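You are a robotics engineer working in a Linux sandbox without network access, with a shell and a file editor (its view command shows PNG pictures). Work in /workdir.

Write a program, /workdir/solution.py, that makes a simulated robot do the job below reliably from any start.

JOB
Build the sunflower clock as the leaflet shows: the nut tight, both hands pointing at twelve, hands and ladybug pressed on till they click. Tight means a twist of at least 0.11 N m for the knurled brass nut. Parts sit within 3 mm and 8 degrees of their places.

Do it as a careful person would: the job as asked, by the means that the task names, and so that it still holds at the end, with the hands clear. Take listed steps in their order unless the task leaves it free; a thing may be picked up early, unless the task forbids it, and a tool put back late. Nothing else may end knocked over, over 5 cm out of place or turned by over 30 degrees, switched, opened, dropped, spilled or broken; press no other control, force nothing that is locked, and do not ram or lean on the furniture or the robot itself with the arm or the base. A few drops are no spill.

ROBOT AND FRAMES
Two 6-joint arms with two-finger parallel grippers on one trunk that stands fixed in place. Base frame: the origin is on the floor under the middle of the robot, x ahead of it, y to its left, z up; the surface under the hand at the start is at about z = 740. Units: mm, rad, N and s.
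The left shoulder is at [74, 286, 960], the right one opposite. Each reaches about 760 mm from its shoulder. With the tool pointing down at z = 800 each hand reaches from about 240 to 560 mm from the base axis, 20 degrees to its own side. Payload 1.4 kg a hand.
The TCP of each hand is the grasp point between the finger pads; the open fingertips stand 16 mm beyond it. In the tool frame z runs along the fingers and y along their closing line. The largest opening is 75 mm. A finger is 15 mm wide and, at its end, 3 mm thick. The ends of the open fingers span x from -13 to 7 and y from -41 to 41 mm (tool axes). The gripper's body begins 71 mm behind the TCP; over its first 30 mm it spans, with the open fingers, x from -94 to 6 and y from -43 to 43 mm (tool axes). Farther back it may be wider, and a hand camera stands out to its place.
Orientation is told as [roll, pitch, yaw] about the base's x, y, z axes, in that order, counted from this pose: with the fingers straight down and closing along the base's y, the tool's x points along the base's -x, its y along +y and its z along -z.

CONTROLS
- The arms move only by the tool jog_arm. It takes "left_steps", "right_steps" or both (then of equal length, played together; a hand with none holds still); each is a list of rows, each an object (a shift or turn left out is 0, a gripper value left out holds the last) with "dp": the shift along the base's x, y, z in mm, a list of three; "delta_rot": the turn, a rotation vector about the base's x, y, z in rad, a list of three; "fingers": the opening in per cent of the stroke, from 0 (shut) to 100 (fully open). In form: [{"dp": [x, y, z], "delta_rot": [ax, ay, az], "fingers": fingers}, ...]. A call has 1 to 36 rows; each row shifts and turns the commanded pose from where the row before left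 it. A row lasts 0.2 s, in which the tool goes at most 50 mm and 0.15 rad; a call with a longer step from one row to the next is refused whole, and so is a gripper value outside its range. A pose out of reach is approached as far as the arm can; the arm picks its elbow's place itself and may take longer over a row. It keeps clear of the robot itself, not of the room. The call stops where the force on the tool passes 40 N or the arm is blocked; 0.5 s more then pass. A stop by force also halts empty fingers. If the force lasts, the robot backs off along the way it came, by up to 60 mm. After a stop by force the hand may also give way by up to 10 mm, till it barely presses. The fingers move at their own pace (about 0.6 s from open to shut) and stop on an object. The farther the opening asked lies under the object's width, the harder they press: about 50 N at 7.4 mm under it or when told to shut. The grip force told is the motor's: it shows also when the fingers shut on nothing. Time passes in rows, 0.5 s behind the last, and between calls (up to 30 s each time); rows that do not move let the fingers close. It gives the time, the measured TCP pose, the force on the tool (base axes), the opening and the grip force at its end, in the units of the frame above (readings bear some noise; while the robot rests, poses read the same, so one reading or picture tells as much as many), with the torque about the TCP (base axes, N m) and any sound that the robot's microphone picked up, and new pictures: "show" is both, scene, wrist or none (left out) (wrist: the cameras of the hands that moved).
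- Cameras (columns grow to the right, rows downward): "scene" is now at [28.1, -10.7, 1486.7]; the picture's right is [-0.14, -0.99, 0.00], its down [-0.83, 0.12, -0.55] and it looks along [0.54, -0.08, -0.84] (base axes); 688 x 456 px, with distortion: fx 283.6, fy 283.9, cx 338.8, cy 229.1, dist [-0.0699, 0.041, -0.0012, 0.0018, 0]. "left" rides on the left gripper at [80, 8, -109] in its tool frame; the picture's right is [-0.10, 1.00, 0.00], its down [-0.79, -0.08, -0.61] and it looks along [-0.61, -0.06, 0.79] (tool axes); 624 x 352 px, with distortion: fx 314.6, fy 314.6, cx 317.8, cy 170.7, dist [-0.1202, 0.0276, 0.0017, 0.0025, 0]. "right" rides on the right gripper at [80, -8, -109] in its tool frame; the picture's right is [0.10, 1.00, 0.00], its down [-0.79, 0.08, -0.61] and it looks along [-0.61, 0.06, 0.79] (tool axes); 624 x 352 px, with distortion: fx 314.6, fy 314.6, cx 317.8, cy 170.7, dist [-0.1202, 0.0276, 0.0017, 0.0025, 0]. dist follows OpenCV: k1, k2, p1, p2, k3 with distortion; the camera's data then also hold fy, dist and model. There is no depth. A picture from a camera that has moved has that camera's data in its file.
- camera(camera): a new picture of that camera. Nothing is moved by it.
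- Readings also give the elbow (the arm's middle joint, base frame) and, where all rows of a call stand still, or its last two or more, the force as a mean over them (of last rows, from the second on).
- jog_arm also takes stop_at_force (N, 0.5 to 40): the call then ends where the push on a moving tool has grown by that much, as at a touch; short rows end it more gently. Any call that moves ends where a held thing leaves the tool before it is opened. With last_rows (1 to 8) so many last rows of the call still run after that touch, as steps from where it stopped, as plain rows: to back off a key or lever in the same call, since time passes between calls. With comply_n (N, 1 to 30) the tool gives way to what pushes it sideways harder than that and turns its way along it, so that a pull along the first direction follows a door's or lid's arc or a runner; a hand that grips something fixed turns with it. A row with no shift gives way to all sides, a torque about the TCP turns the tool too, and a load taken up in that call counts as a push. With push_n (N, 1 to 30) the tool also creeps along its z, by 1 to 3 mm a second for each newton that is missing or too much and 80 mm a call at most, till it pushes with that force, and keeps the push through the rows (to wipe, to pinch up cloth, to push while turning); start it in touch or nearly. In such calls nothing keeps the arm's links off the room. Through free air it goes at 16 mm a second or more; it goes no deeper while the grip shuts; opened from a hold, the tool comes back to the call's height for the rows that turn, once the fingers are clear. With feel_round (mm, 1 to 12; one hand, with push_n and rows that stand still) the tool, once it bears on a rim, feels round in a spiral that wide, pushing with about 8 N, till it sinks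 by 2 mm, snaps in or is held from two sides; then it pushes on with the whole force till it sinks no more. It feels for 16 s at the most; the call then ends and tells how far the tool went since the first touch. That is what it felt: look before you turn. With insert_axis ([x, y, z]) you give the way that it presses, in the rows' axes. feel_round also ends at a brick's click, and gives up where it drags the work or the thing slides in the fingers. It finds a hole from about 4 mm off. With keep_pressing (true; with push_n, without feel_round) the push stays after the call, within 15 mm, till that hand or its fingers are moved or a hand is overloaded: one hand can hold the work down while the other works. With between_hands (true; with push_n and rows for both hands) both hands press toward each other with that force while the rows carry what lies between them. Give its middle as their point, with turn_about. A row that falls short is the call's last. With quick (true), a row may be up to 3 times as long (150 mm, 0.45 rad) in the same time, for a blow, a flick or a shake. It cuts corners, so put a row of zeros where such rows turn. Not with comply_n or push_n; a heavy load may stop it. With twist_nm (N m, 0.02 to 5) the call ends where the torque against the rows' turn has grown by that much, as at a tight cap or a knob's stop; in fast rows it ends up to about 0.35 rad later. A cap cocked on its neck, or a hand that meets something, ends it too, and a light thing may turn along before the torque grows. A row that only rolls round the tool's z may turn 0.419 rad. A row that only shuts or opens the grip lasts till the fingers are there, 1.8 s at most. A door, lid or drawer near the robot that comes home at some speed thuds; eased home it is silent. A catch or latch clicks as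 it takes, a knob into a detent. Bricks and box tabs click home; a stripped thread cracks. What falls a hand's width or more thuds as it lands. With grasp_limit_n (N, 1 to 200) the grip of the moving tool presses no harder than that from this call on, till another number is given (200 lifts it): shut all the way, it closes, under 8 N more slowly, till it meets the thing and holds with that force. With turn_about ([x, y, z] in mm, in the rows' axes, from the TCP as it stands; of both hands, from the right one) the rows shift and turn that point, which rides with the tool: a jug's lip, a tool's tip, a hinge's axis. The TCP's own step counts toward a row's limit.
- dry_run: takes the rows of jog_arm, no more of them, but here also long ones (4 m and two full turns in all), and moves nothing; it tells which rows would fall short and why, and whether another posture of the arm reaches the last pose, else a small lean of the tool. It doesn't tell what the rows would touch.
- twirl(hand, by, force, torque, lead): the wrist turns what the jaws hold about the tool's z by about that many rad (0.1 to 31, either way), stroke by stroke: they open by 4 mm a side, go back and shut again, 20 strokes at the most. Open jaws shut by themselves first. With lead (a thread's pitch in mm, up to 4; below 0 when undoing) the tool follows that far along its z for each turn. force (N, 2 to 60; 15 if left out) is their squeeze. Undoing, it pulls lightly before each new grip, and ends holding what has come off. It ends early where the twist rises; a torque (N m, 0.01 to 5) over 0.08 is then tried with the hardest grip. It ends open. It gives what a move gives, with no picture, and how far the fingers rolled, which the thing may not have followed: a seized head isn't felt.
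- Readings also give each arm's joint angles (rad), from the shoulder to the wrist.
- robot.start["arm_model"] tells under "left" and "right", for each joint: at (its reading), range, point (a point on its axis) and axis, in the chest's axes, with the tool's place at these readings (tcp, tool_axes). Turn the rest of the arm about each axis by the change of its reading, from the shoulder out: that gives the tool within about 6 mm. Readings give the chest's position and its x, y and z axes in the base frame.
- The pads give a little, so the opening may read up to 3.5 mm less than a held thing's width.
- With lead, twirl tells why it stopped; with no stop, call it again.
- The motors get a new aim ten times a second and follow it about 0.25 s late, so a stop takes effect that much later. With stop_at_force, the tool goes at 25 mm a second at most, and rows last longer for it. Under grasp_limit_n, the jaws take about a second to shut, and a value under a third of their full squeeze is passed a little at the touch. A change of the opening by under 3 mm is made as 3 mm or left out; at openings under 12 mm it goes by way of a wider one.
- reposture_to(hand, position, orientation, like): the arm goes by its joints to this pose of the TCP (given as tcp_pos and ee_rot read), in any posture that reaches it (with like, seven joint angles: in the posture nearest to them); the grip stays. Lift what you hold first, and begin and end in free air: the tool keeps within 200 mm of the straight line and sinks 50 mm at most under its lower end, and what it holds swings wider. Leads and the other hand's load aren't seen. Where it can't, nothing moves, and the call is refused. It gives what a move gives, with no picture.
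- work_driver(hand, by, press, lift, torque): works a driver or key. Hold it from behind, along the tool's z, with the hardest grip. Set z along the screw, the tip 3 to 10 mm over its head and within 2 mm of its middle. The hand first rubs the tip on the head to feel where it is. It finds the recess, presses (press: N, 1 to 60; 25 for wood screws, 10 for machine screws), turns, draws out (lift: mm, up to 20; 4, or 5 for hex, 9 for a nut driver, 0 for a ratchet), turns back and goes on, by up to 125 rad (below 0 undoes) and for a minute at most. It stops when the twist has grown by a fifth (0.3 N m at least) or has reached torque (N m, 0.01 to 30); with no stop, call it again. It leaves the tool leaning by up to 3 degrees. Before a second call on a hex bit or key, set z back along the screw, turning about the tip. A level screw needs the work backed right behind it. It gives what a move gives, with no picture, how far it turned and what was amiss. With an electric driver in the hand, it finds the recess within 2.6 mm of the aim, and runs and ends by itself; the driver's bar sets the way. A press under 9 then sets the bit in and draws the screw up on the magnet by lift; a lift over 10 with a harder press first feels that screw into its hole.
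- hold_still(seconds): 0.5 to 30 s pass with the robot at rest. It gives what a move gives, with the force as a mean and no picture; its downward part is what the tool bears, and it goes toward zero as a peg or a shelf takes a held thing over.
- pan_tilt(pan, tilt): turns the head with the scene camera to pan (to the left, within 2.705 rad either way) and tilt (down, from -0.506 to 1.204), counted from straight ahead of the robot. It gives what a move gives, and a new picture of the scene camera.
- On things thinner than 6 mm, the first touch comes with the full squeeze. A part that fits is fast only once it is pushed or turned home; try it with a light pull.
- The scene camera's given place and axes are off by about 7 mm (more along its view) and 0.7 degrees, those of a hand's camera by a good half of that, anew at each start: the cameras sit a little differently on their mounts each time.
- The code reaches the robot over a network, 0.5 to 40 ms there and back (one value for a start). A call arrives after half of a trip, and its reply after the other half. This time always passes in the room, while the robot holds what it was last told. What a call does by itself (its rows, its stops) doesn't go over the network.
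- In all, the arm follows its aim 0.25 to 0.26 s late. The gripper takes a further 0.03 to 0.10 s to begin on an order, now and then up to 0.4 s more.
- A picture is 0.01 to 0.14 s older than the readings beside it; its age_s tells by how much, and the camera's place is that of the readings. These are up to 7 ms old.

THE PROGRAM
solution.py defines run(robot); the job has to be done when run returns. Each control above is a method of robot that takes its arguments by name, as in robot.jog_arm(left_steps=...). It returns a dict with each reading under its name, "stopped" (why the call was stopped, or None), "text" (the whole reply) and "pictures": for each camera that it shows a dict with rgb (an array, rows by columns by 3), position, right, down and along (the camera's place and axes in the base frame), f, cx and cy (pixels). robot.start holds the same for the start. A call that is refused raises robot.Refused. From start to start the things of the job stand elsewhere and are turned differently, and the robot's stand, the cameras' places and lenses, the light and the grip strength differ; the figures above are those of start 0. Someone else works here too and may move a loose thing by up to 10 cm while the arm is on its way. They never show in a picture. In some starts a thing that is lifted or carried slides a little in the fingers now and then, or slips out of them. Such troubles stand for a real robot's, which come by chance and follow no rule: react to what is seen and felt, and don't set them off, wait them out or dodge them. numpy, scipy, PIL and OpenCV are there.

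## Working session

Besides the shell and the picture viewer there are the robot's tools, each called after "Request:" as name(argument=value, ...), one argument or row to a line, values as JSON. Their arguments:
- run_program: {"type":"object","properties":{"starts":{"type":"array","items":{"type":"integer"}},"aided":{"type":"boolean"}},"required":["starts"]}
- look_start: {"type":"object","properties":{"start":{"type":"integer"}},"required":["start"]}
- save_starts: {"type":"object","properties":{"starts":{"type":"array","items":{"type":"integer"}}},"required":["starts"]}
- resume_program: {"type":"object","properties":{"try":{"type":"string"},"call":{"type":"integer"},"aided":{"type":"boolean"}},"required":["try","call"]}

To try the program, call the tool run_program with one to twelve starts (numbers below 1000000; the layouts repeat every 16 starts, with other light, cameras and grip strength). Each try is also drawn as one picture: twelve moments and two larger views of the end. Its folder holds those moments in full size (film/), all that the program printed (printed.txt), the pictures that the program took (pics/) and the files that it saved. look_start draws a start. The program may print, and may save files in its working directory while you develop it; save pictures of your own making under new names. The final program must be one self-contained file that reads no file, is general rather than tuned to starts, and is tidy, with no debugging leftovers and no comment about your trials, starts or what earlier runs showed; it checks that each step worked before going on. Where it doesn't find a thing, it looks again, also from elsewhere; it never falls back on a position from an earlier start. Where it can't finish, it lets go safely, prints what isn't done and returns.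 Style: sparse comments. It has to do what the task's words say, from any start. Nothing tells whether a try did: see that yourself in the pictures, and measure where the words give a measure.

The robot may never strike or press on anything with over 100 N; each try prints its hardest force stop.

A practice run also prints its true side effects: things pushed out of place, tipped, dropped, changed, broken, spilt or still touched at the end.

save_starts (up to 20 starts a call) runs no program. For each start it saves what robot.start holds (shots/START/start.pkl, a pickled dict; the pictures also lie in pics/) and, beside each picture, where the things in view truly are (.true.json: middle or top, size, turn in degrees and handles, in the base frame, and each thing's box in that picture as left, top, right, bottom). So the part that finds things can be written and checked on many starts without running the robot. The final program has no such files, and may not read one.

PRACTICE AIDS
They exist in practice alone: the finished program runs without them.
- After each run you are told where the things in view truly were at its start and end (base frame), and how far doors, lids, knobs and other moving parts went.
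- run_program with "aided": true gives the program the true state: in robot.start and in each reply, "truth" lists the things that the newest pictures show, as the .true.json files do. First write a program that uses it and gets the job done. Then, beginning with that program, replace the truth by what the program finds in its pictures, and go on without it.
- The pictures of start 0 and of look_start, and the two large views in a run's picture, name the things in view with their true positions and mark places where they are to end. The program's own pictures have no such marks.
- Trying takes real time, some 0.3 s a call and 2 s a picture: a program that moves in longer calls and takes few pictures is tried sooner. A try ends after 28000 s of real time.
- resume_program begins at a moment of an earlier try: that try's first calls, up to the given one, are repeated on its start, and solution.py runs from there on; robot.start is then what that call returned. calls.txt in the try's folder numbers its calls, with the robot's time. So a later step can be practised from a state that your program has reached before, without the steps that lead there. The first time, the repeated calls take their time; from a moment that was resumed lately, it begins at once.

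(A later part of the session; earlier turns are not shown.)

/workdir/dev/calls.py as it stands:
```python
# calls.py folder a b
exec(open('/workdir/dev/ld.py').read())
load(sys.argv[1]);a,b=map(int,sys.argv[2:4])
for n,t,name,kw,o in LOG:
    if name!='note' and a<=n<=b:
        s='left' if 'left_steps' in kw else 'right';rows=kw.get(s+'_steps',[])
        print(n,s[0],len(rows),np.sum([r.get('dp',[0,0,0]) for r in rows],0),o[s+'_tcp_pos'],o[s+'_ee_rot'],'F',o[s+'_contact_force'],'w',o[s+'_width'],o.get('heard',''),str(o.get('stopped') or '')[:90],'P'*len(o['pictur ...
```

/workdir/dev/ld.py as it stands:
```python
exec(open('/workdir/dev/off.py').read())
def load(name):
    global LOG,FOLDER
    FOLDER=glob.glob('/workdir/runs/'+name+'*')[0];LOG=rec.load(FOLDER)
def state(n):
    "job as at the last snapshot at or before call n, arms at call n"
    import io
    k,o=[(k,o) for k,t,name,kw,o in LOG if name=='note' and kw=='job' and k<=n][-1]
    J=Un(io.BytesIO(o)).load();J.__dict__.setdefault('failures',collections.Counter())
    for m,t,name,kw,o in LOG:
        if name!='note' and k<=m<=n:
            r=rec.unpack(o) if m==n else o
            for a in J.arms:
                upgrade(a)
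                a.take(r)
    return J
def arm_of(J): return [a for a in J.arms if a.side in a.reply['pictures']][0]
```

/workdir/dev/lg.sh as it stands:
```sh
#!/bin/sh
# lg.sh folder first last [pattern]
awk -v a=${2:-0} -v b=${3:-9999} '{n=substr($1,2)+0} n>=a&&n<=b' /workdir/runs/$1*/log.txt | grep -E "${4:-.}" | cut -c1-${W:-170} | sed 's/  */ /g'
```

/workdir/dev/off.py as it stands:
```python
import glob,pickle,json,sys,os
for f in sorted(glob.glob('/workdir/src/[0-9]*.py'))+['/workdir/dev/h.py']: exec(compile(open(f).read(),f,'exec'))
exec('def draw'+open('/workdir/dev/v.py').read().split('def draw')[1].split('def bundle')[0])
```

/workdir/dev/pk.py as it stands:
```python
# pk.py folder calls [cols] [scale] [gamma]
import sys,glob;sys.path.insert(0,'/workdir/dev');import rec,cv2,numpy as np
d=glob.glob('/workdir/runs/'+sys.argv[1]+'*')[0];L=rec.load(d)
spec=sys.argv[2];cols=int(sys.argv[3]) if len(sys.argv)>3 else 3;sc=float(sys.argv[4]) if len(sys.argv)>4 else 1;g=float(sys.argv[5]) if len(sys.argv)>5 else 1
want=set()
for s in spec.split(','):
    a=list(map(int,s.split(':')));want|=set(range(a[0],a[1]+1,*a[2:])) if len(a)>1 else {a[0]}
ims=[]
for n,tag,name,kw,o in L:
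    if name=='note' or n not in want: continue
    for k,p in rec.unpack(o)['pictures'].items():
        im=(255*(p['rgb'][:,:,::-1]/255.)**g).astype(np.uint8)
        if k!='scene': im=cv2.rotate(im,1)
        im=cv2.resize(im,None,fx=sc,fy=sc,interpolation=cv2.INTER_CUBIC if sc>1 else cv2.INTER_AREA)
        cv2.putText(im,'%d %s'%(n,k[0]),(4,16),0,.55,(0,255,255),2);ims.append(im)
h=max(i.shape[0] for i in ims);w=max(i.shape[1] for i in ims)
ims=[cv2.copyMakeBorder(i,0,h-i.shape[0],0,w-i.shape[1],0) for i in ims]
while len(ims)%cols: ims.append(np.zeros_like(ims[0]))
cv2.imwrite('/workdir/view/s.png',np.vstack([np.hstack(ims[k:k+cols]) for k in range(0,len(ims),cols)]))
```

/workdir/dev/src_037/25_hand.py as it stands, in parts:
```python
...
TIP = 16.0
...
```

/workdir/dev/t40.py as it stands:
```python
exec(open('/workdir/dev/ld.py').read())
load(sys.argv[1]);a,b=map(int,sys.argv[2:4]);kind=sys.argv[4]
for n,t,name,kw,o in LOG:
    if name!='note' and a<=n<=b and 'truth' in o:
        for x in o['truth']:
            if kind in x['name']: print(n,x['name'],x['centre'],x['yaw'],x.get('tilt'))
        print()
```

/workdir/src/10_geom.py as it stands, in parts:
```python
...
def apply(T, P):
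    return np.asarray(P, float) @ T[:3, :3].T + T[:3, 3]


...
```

View /workdir/view/s.png

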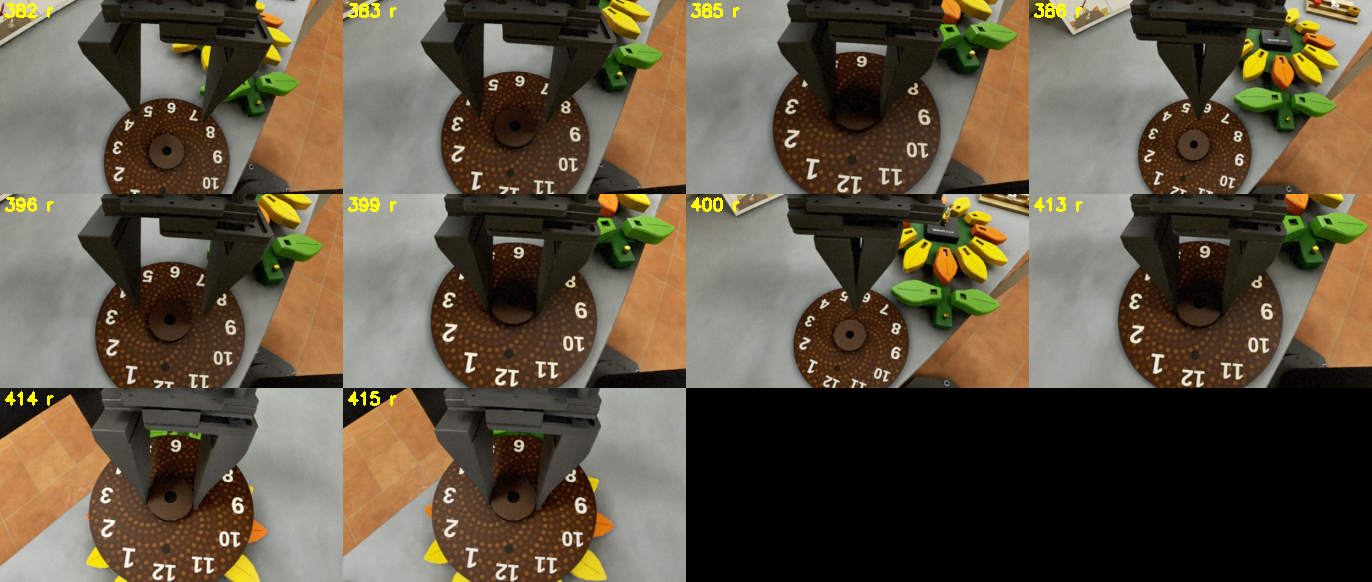

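```bash
cd /workdir && cat > dev/t58.py <<'E'
exec(open('/workdir/dev/ld.py').read())
def show(run,calls):
  load(run)
  for n in calls:
    J=state(n);a=J.working if len(sys.argv)<2 else J.arms[0]
    a=J.arms[0]
    tr=[t for t in a.reply.get('truth',[]) if 'dial' in t['name']]
    tips=apply(a.T,[[x,0,TIP] for x in (-11,-3,5)])
    print(run,n,'w',a.width,'grip',a.reply['right_grip_force'],'tips z',tips[:,2],'xy',tips[1,:2],'read',a.reply['right_tcp_pos'],'true',tr and tr[0]['centre'],'F',a.reply['right_contact_force'],a.reply.get('heard',''))
show('041_start72',[376,377,378,379,380,384,385,386,398,399,400,412,413,414,421,422,423,424])
E
python dev/t58.py; cat src/25_hand.py; dev/lg.sh 040_start66 0 999 'PLAN dial|TROUB'; dev/lg.sh 040_start68 0 999 'PLAN dial|TROUB' | head -5
```

```text
041_start72 376 w 57.7 grip 0.0 tips z [783.2 778.4 773.5] xy [ 684.4 -415.7] read [671.9, -414.3, 794.1] true [675.0, -415.0, 771.0] F [0.7, 0.2, 0.3] 
041_start72 377 w 40.9 grip 56.2 tips z [783.2 778.4 773.5] xy [ 685.5 -415.8] read [672.9, -414.5, 794.1] true [675.0, -416.0, 771.0] F [1.1, 0.6, 2.7] 
041_start72 378 w 40.9 grip 56.2 tips z [777.8 773.  768.3] xy [407.8 127.3] read [407.7, 123.0, 786.6] true [410.0, 119.0, 764.0] F [-0.7, 0.2, 1.1] 
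041_start72 379 w 40.9 grip 55.9 tips z [760.8 756.  751.2] xy [407.9 126.8] read [410.5, 120.4, 769.5] true [412.0, 117.0, 748.0] F [-1.9, -0.2, 6.3] 
041_start72 380 w 57.8 grip 0.1 tips z [761.9 757.1 752.3] xy [408.1 127.1] read [410.6, 120.7, 770.6] true [412.0, 117.0, 748.0] F [0.5, 1.0, 0.6] 
041_start72 384 w 57.8 grip 0.1 tips z [751.  752.1 753.1] xy [410.1 120. ] read [410.6, 128.1, 768.5] true [412.0, 117.0, 748.0] F [0.5, 0.4, -0.4] 
041_start72 385 w 41.0 grip 56.3 tips z [749.  750.1 751.1] xy [410.1 120.6] read [410.6, 128.8, 766.5] true [413.0, 118.0, 748.0] F [2.8, 1.8, 2.1] 
041_start72 386 w 0.0 grip 29.0 tips z [840.6 841.4 842.2] xy [406.7 105.1] read [408.5, 110.7, 857.6] true [411.0, 114.0, 748.0] F [1.2, 1.4, -0.2] 
041_start72 398 w 57.8 grip 0.1 tips z [749.5 751.1 752.6] xy [408.1 117.2] read [409.1, 124.4, 767.3] true [411.0, 114.0, 748.0] F [4.0, 3.2, -0.4] 
041_start72 399 w 41.0 grip 56.0 tips z [751.4 752.9 754.4] xy [407.2 116.9] read [408.2, 124.1, 769.1] true [411.0, 114.0, 750.0] F [-0.3, -0.9, -0.9] 
041_start72 400 w 0.0 grip 43.1 tips z [831.7 833.  834.2] xy [401.6  97.2] read [403.8, 102.0, 848.8] true [408.0, 109.0, 748.0] F [0.6, 0.2, -0.4] 
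041_start72 412 w 58.0 grip 0.1 tips z [750.5 752.5 754.5] xy [404.7 111.1] read [406.0, 117.3, 768.4] true [408.0, 109.0, 748.0] F [-0.5, -0.8, 0.9] 
041_start72 413 w 41.0 grip 55.6 tips z [749.3 751.3 753.3] xy [404.9 111.9] read [406.2, 118.1, 767.2] true [409.0, 110.0, 748.0] F [0.9, 1.0, 2.3] 
041_start72 414 w 40.9 grip 56.4 tips z [837.  839.  840.9] xy [ 447.9 -132.8] read [448.8, -128.7, 858.7] true [449.0, -132.0, 837.0] F [1.6, 0.9, -1.6] 
041_start72 421 w 40.9 grip 55.8 tips z [781.1 783.1 785.2] xy [ 453.4 -136.7] read [453.5, -131.1, 802.9] true [455.0, -136.0, 781.0] F [0.4, 0.2, 1.7] 
041_start72 422 w 40.9 grip 55.9 tips z [778.2 780.2 782.3] xy [ 453.3 -136.7] read [453.0, -130.3, 800.0] true [455.0, -136.0, 779.0] F [1.2, -0.1, 1.9] 
041_start72 423 w 40.9 grip 55.8 tips z [777.8 779.9 782. ] xy [ 453.4 -136.7] read [452.9, -130.1, 799.7] true [455.0, -136.0, 778.0] F [0.8, 0.8, 4.4] 
041_start72 424 w 40.9 grip 55.8 tips z [777.2 779.3 781.4] xy [ 453.3 -137.1] read [452.8, -130.5, 799.1] true [455.0, -136.0, 778.0] F [-0.5, 1.5, 6.8] 


# ---------------------------------------------------------------- the gripper

SIDE = {"right": 1, "left": -1}
TIP = 16.0
# Sections of a finger: z, rear x, front x, inner y, outer y.
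FINGER_END = [(-30, -46.5, 7, 2.3, 15.5), (-9.5, -26.8, 7, 0.6, 7.1), (TIP, -5.2, 7, 0, 2.75)]
FINGER_ROOTS = ([(-60.9, -66, 7, 1.7, 25.1), (-52.7, -60, 7, 1.7, 25.1)],
                [(-68.6, -66, 5.6, 2.7, 24.5), (-47.7, -56, 5.6, 2.7, 24.4)])


@functools.lru_cache(maxsize=None)
def gripper(side, width):
    def span(x0, x1, y0, y1, sign):
        return rect(x0, x1, *sorted((sign * (width / 2 + y0), sign * (width / 2 + y1))))

    solids = [("black", prism(rect(-94, -0.9, -37.8, 37.8), -100, -68.9))]
    for sign, root, front in zip((SIDE[side], -SIDE[side]), FINGER_ROOTS, (-20, 5.7)):
        rings = [ring(span(*s[1:], sign), s[0]) for s in root + FINGER_END]
        solids += [("black", rings[:4]), ("black", rings[3:]),
                   ("black", prism(span(-94, front, -35, 20, sign), -72, -61.7))]
    return Shape(solids)


@functools.lru_cache(maxsize=None)
def gripper_points(side, width):
    """Points on the gripper and its camera, dense on the fingers' ends."""
    P = gripper(side, width).points
    box = np.array(list(itertools.product((-21, 0, 8), (-21, 0, 21), (-23, 0))))
    camera = box @ rot([0, -0.657, 0]).T + [80, -8 * SIDE[side], -109]
    return np.vstack([P[P[:, 2] > -25][::2], P[P[:, 2] <= -25][::9], camera])
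[320] PLAN dial [ 579.6 -477.8] ('right', -0.35, 5.76) seat [0. 0.] via None
[322] PLAN dial [ 579.6 -477.8] ('right', -0.35, 5.76) seat [0. 0.] via None
[323] PLAN dial [ 589.3 -478.1] ('right', -0.5, 0.0) seat [0. 0.] via [350. 100.]
[328] TROUBLE the right arm was stopped: stopped in row 8 (right hand): the held thing left the tool; the commanded pose is now the measured one
[333] PLAN dial [ 575.8 -358.2] ('right', 0.0, 4.19) seat [0. 0.] via [350. 100.]
[335] PLAN dial [ 575.8 -358.2] ('right', 0.0, 4.19) seat [0. 0.] via [350. 100.]
[336] TROUBLE the dial isn't where it was
[341] PLAN dial [ 579.8 -358.2] ('right', -0.35, 0.0) seat [0. 0.] via None
[343] PLAN dial [ 579.8 -358.2] ('right', -0.35, 0.0) seat [0. 0.] via None
[344] PLAN dial [ 600.2 -365.8] None seat [0. 0.] via None
[352] PLAN dial [ 600.2 -365.8] None seat [0. 0.] via None
[356] TROUBLE the fingers don't get down to their place
[361] PLAN dial [ 579.8 -354.2] ('right', 0.0, 4.19) seat [0. 0.] via [350. 100.]
[363] PLAN dial [ 579.8 -354.2] ('right', 0.0, 4.19) seat [0. 0.] via [350. 100.]
[364] TROUBLE the dial isn't where it was
[374] PLAN dial [ 593.5 -354.7] ('right', 0.25, 4.19) seat [0. 0.] via [350. 100.]
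[376] PLAN dial [ 593.5 -354.7] ('right', 0.25, 4.19) seat [0. 0.] via [350. 100.]
[377] TROUBLE the dial isn't where it was
[387] PLAN dial [ 594.7 -354.5] ('right', 0.25, 4.19) seat [0. 0.] via [350. 100.]
[389] PLAN dial [ 594.7 -354.5] ('right', 0.25, 4.19) seat [0. 0.] via [350. 100.]
[390] TROUBLE the dial isn't where it was
[400] PLAN dial [ 594.6 -354.3] ('right', 0.25, 4.19) seat [0. 0.] via [350. 100.]
[402] PLAN dial [ 594.6 -354.3] ('right', 0.25, 4.19) seat [0. 0.] via [350. 100.]
[403] TROUBLE the dial isn't where it was
[249] TROUBLE the leaf isn't under the fingers
[293] PLAN dial [ 515.8 -382.2] ('right', 0.0, 1.05) seat [0. 0.] via None
[295] PLAN dial [ 515.8 -382.2] ('right', 0.0, 1.05) seat [0. 0.] via None
[669] TROUBLE the ladybug doesn't go into its seat
[914] TROUBLE the ladybug doesn't go into its seat
```

```bash
cd /workdir && grep -c "held thing left" runs/*/log.txt | grep -v ':0'; grep -c "miss " runs/0[23]*/log.txt runs/04*/log.txt | grep -v ':0'; dev/lg.sh 041_start72 82 96 'orange|PLAN|miss|TROU|over|hover' | grep -v settled; python dev/calls.py 041_start72 84 90; python dev/calls.py 040_start66 325 329; python dev/t40.py 040_start66 326 329 dial; grep -i "force" runs/041_start72/calls.txt | head
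```

```text
runs/040_start66/log.txt:1
runs/041_start72/log.txt:3
runs/021_start4/log.txt:17
runs/028_start4/log.txt:5
runs/029_start10/log.txt:3
runs/029_start9/log.txt:3
runs/030_start33/log.txt:4
runs/030_start42/log.txt:5
runs/031_start24/log.txt:29
runs/031_start31/log.txt:2
runs/037_start40/log.txt:7
runs/037_start47/log.txt:36
runs/040_start66/log.txt:19
runs/040_start68/log.txt:25
runs/041_start72/log.txt:34
[82] PLAN orange petal [625.6 55.6] ('left', -0.5, 3.14) seat [-68. -0.] via None
[84] orange petal 0.40 0.88 50 [ 37.5 -2.9 -1.2 -0. -0. 163.3]
[84] orange petal 0.93 0.41 58 [ 4.9 -2.6 -1. -0. -0. -3.3]
[85] orange petal 0.88 47 [-2.1 1.3 -0.6 0. 0. -0. ]
[87] miss [-0.1 -1. 1.1 0. 0.1 0.1]
[88] orange petal 0.84 29 [-1.7 -0.4 0.1 0. -0. 0.7]
[89] TROUBLE the left arm was stopped: stopped in row 5 (left hand): the held thing left the tool; the commanded pose is now the measured one
[94] PLAN orange petal [598.1 48.1] ('left', -0.35, 3.14) seat [-68. -0.] via None
[95] orange petal 0.40 0.91 56 [ 36.6 -5.5 -1.3 0. -0. 149.1]
[95] orange petal 0.97 0.03 70 [-5.1 -7.9 -0.2 -0. -0.1 -3.9]
[95] PLAN orange petal [607.3 50. ] ('left', -0.63, 3.14) seat [-68. -0.] via [400.6 41.6]
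[96] orange petal 0.92 0.56 72 [ -1.1 1.9 -1. 0. -0.1 -16.5]
[96] orange petal 0.96 0.44 68 [ 0.8 0.8 -1. 0. -0.1 0. ]
84 l 21 [ 387.7 -423.8 -122.2] [602.0, 91.0, 842.9] [0.08, -0.586, -1.135] F [3.1, -1.0, 0.1] w 49.4   P
85 l 5 [  8.8  -9.6 -50.7] [611.2, 81.6, 792.6] [0.089, -0.578, -1.201] F [-3.0, 1.7, 0.8] w 49.4   P
86 l 4 [  2.6  -8.4 -21.8] [611.4, 72.7, 769.2] [0.08, -0.576, -1.199] F [-4.0, 1.9, 0.3] w 49.4   
87 l 2 [0.2 0.  0.4] [612.7, 71.4, 770.0] [0.085, -0.576, -1.202] F [-2.9, 1.3, -0.1] w 49.4   
88 l 2 [0 0 0] [613.0, 70.8, 770.0] [0.084, -0.574, -1.203] F [-3.9, 0.9, 0.1] w 31.4   P
89 l 17 [-185.4 -172.4   65.7] [576.8, 27.0, 824.0] [0.01, -0.503, -0.939] F [1.3, -0.8, -1.0] w 5.4  stopped in row 5 (left hand): the held thing left the tool; the commanded pose is now the  P
90 l 2 [0. 0. 0.] [573.2, 27.5, 818.0] [0.004, -0.492, -0.939] F [1.9, -1.0, 0.0] w 0.0   
325 r 5 [ 19.5   0.8 -64.4] [575.5, -470.0, 803.0] [-0.028, -0.464, -0.164] F [-2.2, 0.5, 0.8] w 57.6   P
326 r 4 [  8.   -4.2 -19.9] [585.7, -474.3, 786.0] [-0.033, -0.476, -0.155] F [-1.9, 0.6, -0.3] w 57.6   
327 r 2 [0 0 0] [585.4, -474.9, 784.9] [-0.033, -0.475, -0.154] F [-2.1, 1.2, 0.2] w 41.0   P
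328 r 23 [-240.   568.5   -4.6] [593.9, -281.0, 851.8] [-0.016, -0.421, -0.113] F [0.4, 0.9, 0.4] w 0.0  stopped in row 8 (right hand): the held thing left the tool; the commanded pose is now the P
329 r 2 [0. 0. 0.] [594.1, -280.3, 851.5] [-0.014, -0.421, -0.111] F [0.0, -0.2, 0.0] w 0.0   
326 brown clock dial [589.0, -478.0, 771.0] -101.0 0

327 brown clock dial [589.0, -478.0, 771.0] -101.0 0

328 brown clock dial [603.0, -364.0, 752.0] -99.0 3

329 brown clock dial [603.0, -364.0, 752.0] -99.0 3
```

```bash
cd /workdir && python dev/calls.py 041_start72 0 610 | grep -i stopped | cut -c1-260; dev/lg.sh 041_start72 43 56 | grep -v settled
```

```text
50 l 5 [-5.1  3.5 30.2] [549.6, -6.2, 792.5] [-0.098, 0.08, 1.534] F [3.6, -3.0, -1.0] w 59.4  stopped in row 5 (left hand): the force on the tool passed its limit at 40 N (the readings 
89 l 17 [-185.4 -172.4   65.7] [576.8, 27.0, 824.0] [0.01, -0.503, -0.939] F [1.3, -0.8, -1.0] w 5.4  stopped in row 5 (left hand): the held thing left the tool; the commanded pose is now the  P
386 r 34 [  47.7 -260.5  105.3] [408.5, 110.7, 857.6] [0.067, 0.08, -0.842] F [1.2, 1.4, -0.2] w 0.0  stopped in row 6 (right hand): the held thing left the tool; the commanded pose is now the P
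400 r 32 [  45.7 -259.8   90.8] [403.8, 102.0, 848.8] [0.072, 0.125, -0.756] F [0.6, 0.2, -0.4] w 0.0  stopped in row 6 (right hand): the held thing left the tool; the commanded pose is now the P
509 r 32 [-3.2 -5.8 -4.3] [457.3, -136.1, 808.4] [-0.028, 0.028, 2.11] F [0.3, 1.4, 3.0] w 24.1  stopped in row 5 (right hand): the torque grew by the amount asked; the commanded pose is  
[43] landed None [0.6 1.5 0.5] [-0.5 1. -0.7 0.9 0.3 0.1] [-5.2, 2.5, 4.0] 
[45] orange petal 0.93 70 [-0.1 -0.1 0.2 -0. 0.3 0.1]
[45] bedded [-0.9 0.7 -0.3 1. 1.1 0.2]
[47] clock 0.03 5 [ 3.1 2.6 0.4 0. 0.1 -0.3]
[47] TROUBLE the clock isn't where it was
[55] survey [('orange petal', 1)] [('nut', array([ 383., -383.])), ('hou', array([ 421., -361.])), ('min', array([ 458., -340.])), ('ora', array([408., 151.])), ('ora', a
[56] clock 0.78 465 [-4.1 4.3 -2.5 -0.2 0.4 0.4]
[56] HUNT orange petal [538.5 8.2 755. ] 0
[56] PLAN orange petal [408.1 150.6] ('left', 0.0, 0) seat [ 0. -68.] via [391.6 70.6]
```

```bash
cd /workdir && python dev/calls.py 041_start72 30 53 | cut -c1-330; dev/lg.sh 041_start72 24 43 | grep -v settled; python dev/t40.py 041_start72 44 52 back | grep .; python dev/pk.py 041_start72 36,38,39,45,47,55 3 0.7 0.8
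```

```text
30 l 11 [-46.9 -93.2 -22.5] [402.1, -130.5, 865.5] [-0.073, -0.41, 0.18] F [-1.8, 3.1, -0.8] w 75.0   P
31 l 15 [117.8 475.7 -17.8] [518.1, 345.1, 836.1] [-0.035, -0.093, 0.225] F [1.9, 1.6, -0.1] w 49.0   P
32 l 5 [-15.7 -12.6 -65.4] [505.4, 335.3, 781.0] [-0.04, -0.084, 0.215] F [0.0, 0.6, -0.6] w 49.0   P
33 l 4 [ -4.4   6.3 -22.6] [501.9, 338.2, 759.9] [-0.04, -0.084, 0.222] F [-0.8, -0.6, 0.7] w 49.0   
34 l 2 [1.7 0.2 0.2] [501.8, 338.5, 759.9] [-0.04, -0.084, 0.227] F [-2.0, -0.7, 0.6] w 49.0   
35 l 2 [ 1.8 -6.1  0. ] [503.1, 335.4, 759.2] [-0.045, -0.087, 0.222] F [-2.8, -0.2, 0.2] w 49.0   
36 l 2 [0 0 0] [503.3, 334.9, 759.4] [-0.042, -0.089, 0.223] F [-1.5, 0.2, 2.1] w 31.3   P
37 l 19 [  27.2 -333.5   56.1] [531.1, -2.2, 815.1] [-0.07, 0.052, 1.524] F [-3.3, 1.3, -0.2] w 31.3   P
38 l 3 [  6.8   4.8 -14.5] [534.0, 1.0, 797.6] [-0.061, 0.051, 1.541] F [1.1, -1.1, 0.7] w 31.3   P
39 l 3 [ 3.4 -3.6 18.8] [537.5, -0.7, 812.4] [-0.082, 0.056, 1.54] F [-2.4, 1.2, 0.1] w 31.3   P
40 l 1 [ 1.2 -3.6 -2.9] [540.5, -2.5, 812.0] [-0.094, 0.063, 1.534] F [2.2, -0.8, -0.2] w 31.3   
41 l 3 [ -6.6   4.7 -26.7] [535.2, -0.0, 792.6] [-0.066, 0.051, 1.537] F [-5.7, 3.4, 0.6] w 31.3   
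42 l 1 [ 0.9 -0.8  4. ] [535.2, -0.3, 785.9] [-0.064, 0.051, 1.536] F [2.2, -1.6, 1.3] w 31.3   
43 l 4 [ -7.    5.2 -25.5] [536.1, -0.7, 784.6] [-0.062, 0.056, 1.536] F [-5.2, 2.5, 4.0] w 31.4   
44 l 3 [-2.2  2.3 -8.2] [535.6, -0.2, 782.4] [-0.058, 0.056, 1.536] F [-3.2, 2.3, 7.8] w 31.4   
45 l 5 [10.  -7.9 25.1] [536.3, -0.9, 784.7] [-0.061, 0.063, 1.534] F [0.8, -0.7, 1.5] w 31.4   P
46 l 1 [0 0 0] [536.8, -1.1, 785.8] [-0.064, 0.061, 1.535] F [-2.7, 1.1, 0.4] w 49.4   
47 l 4 [-0.2 -0.2 37.2] [548.0, -6.3, 828.5] [-0.113, 0.087, 1.531] F [-5.8, 3.1, -0.2] w 49.4   P
48 l 3 [ 7.1 -3.   7.9] [544.3, -4.1, 820.8] [-0.091, 0.077, 1.534] F [3.6, -1.7, -1.2] w 49.4   
49 l 1 [0 0 0] [543.5, -3.1, 821.1] [-0.089, 0.075, 1.534] F [-2.8, 1.1, -1.5] w 59.4   
50 l 5 [-5.1  3.5 30.2] [549.6, -6.2, 792.5] [-0.098, 0.08, 1.534] F [3.6, -3.0, -1.0] w 59.4  stopped in row 5 (left hand): the force on the tool passed its limit at 40 N (the readings 
51 l 22 [-340.1  519.2  165.1] [207.0, 516.2, 965.9] [0.044, -0.089, 0.26] F [1.5, 1.1, 0.6] w 59.4   
52 r 0 0.0 [132.7, -535.0, 961.1] [-0.029, -0.022, -1.276] F [1.2, -0.4, -0.3] w 65.0   P
53 r 0 0.0 [132.6, -535.0, 961.1] [-0.029, -0.022, -1.276] F [0.2, -0.2, -0.4] w 65.0   P
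[25] clock 0.85 396 [-0.5 0.8 0.7 0. -0.1 0.2]
[25] PLAN orange petal [399.4 156.8] ('left', 0.13, 0) seat [-0. 68.] via None
[27] clock 0.82 423 [ 9.3 -26.1 16. -3.8 -4.6 -3.5]
[27] cal [28.8 18.2] [-10.4 1.2 -0.5 83.8 -30.7 -64.5] [17. 4.1 -4.2] [ 2.8 -3.3] [0. 0.]
[28] clock 0.72 415 [-2. -1.7 2. -0.5 -0.1 0.2]
[28] cal [32.4 44.7 20.5] [ -4.6 0.1 -1. 92.2 -28.6 -50.4] [18.7 2. -5. ] [ 2.9 -3.1] [0. 0.]
[29] clock 0.85 527 [-0.9 -1.2 0.3 -0.2 0.2 -0.1]
[29] cal [34.3 46.2 46.6 22.4] [ -4.4 -0.1 -1. 92.3 -29.9 -50.7] [18.7 1.8 -5.1] [ 2.9 -3.3] [0. 0.]
[30] clock 0.83 408 [ 0.8 -2.5 3.3 -0.3 -0. -0.1]
[30] cal [44.1 58.1 58. 58.1 35.4] [ -0.5 3.6 -4.1 92.2 -26.7 -43.9] [17.7 1.3 -5. ] [ 3.1 -3.7] [0. 0.]
[30] PLAN orange petal [479.4 334.3] ('left', 0.0, 0) seat [-0. 68.] via None
[31] yellow petal 0.95 0.37 47 [-4.1 2.6 -0.8 0. -0. -4.3]
[31] yellow petal 0.24 1.00 62 [ 43.1 -2.5 -2.1 0.1 0.1 174.1]
[31] yellow petal 0.29 0.26 20 [ 3.1 -0.6 0.4 0. -0. 3.9]
[31] orange petal 1.00 0.38 77 [-5.3 -1.7 -2. -0.1 0.1 -0.1]
[32] orange petal 0.97 86 [-0.6 0.5 -0.8 -0.1 0.2 0.5]
[35] miss [-1.1 0.7 -0.6 0.3 0.3 -0. ]
[36] orange petal 0.91 69 [-0.4 0.3 0. -0.1 0.1 -0.4]
[37] clock 0.92 125 [ 2.1 -2.1 -0.5 0.1 0.1 -0.1]
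[37] orange petal 0.96 73 [-0.1 0.1 0.2 0. 0.2 -0.3]
[37] over [ 0.2 3.5 30.7 0.1 0. -0.5]
[39] clock 0.99 133 [ 0.4 -0.8 0.9 0.2 -0.2 -0.3]
[39] orange petal 0.96 76 [-0. -0. -0. 0.1 -0. -0. ]
[39] hover [ 0.2 -1.4 26.8 -0.2 0.4 0.4]
[41] aimed [0. 0.] [0.9 1.4 7.1 0.7 0.1 0.2]
[43] landed None [0.6 1.5 0.5] [-0.5 1. -0.7 0.9 0.3 0.1] [-5.2, 2.5, 4.0] 
44 green clock back [485.0, -79.0, 758.0] -90.0 0
45 green clock back [485.0, -79.0, 758.0] -90.0 0
46 green clock back [485.0, -79.0, 758.0] -90.0 0
47 green clock back [485.0, -79.0, 758.0] -90.0 0
48 green clock back [485.0, -79.0, 758.0] -90.0 0
49 green clock back [485.0, -79.0, 758.0] -90.0 0
50 green clock back [485.0, -79.0, 758.0] -90.0 0
51 green clock back [485.0, -79.0, 758.0] -90.0 0
52 green clock back [485.0, -79.0, 758.0] -90.0 0
```

View /workdir/view/s.png

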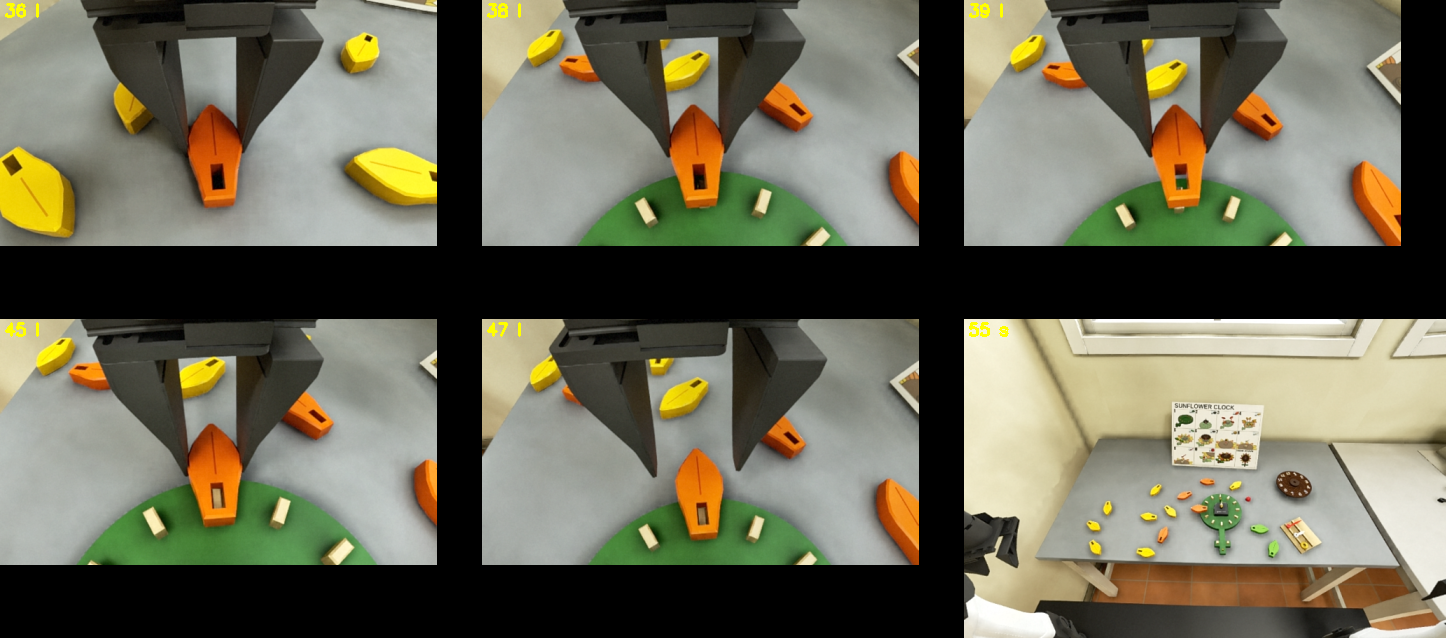

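```bash
cd /workdir && cat > dev/t59.py <<'E'
exec(open('/workdir/dev/ld.py').read())
np.set_printoptions(precision=3)
load(sys.argv[1]);side=sys.argv[2]
for n in range(int(sys.argv[3]),int(sys.argv[4])+1):
    J=state(n);a=[a for a in J.arms if a.side==side][0]
    print(n,np.array(a.reply[side+'_joint angles']),a.q[2].round(3),a.reply['t'],[k for k in a.reply if 'reach' in k or 'short' in k])
print(a.reply['text'])
E
python dev/t59.py 041_start72 left 36 50
```

```text
36 [-0.101  0.969  0.     1.281  0.799  1.539  0.12 ] 1.283 90.7 []
37 [0.494 1.201 0.    0.621 1.232 1.553 2.021] 0.615 95.1 []
38 [0.487 1.232 0.    0.628 1.204 1.553 2.03 ] 0.625 96.4 []
39 [0.487 1.218 0.    0.602 1.223 1.557 2.03 ] 0.6 97.6 []
40 [0.487 1.218 0.    0.606 1.204 1.555 2.026] 0.595 98.6 []
41 [0.487 1.243 0.    0.63  1.187 1.553 2.026] 0.628 99.8 []
42 [0.489 1.253 0.    0.635 1.173 1.553 2.026] 0.633 100.5 []
43 [0.487 1.257 0.    0.632 1.171 1.548 2.025] 0.619 101.8 []
44 [0.485 1.265 0.    0.625 1.175 1.546 2.025] 0.62 103.0 []
45 [0.483 1.262 0.    0.623 1.175 1.539 2.021] 0.622 104.5 []
46 [0.485 1.262 0.    0.621 1.175 1.543 2.021] 0.618 105.5 []
47 [0.483 1.253 0.    0.478 1.271 1.539 2.021] 0.469 106.8 []
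48 [0.482 1.269 0.    0.471 1.285 1.541 2.021] 0.468 109.1 []
49 [0.482 1.26  0.    0.489 1.279 1.541 2.021] 0.483 110.0 []
50 [0.482 1.311 0.    0.501 1.206 1.541 2.021] 0.493 111.6 []
t: 111.6
left_tcp_pos: [549.6, -6.2, 792.5]
left_ee_rot: [-0.098, 0.08, 1.534]
left_contact_force: [3.6, -3.0, -1.0]
left_moment: [-0.03, -0.04, 0.02]
left_width: 59.4
left_grip_force: 0.0
left_joint angles: [0.482, 1.311, 0.0, 0.501, 1.206, 1.541, 2.021]
left_elbow: [303.9, 171.9, 1028.0]
right_tcp_pos: [132.7, -535.0, 961.1]
right_ee_rot: [-0.029, -0.022, -1.276]
right_contact_force: [0.0, -1.3, -0.1]
right_moment: [0.01, 0.02, -0.02]
right_width: 65.0
right_grip_force: 0.0
right_joint angles: [-1.253, 0.051, 0.0, 1.847, 1.223, 1.602, 0.023]
right_elbow: [69.9, -332.0, 1224.0]
left joints allow a turn about the tool's z of: [0.0, 0.0]
chest position: [-0.1, 0.1, 960.0]
chest axes: [[1.0, 0.0, 0.0], [0.0, 1.0, 0.0], [0.0, 0.0, 1.0]]
head pan, tilt: [0.002, 1.051]
stops so far: 1, the hardest at 40 N
stopped in row 5 (left hand): the force on the tool passed its limit at 40 N (the readings are from after the stop); the commanded pose is now the measured one
```

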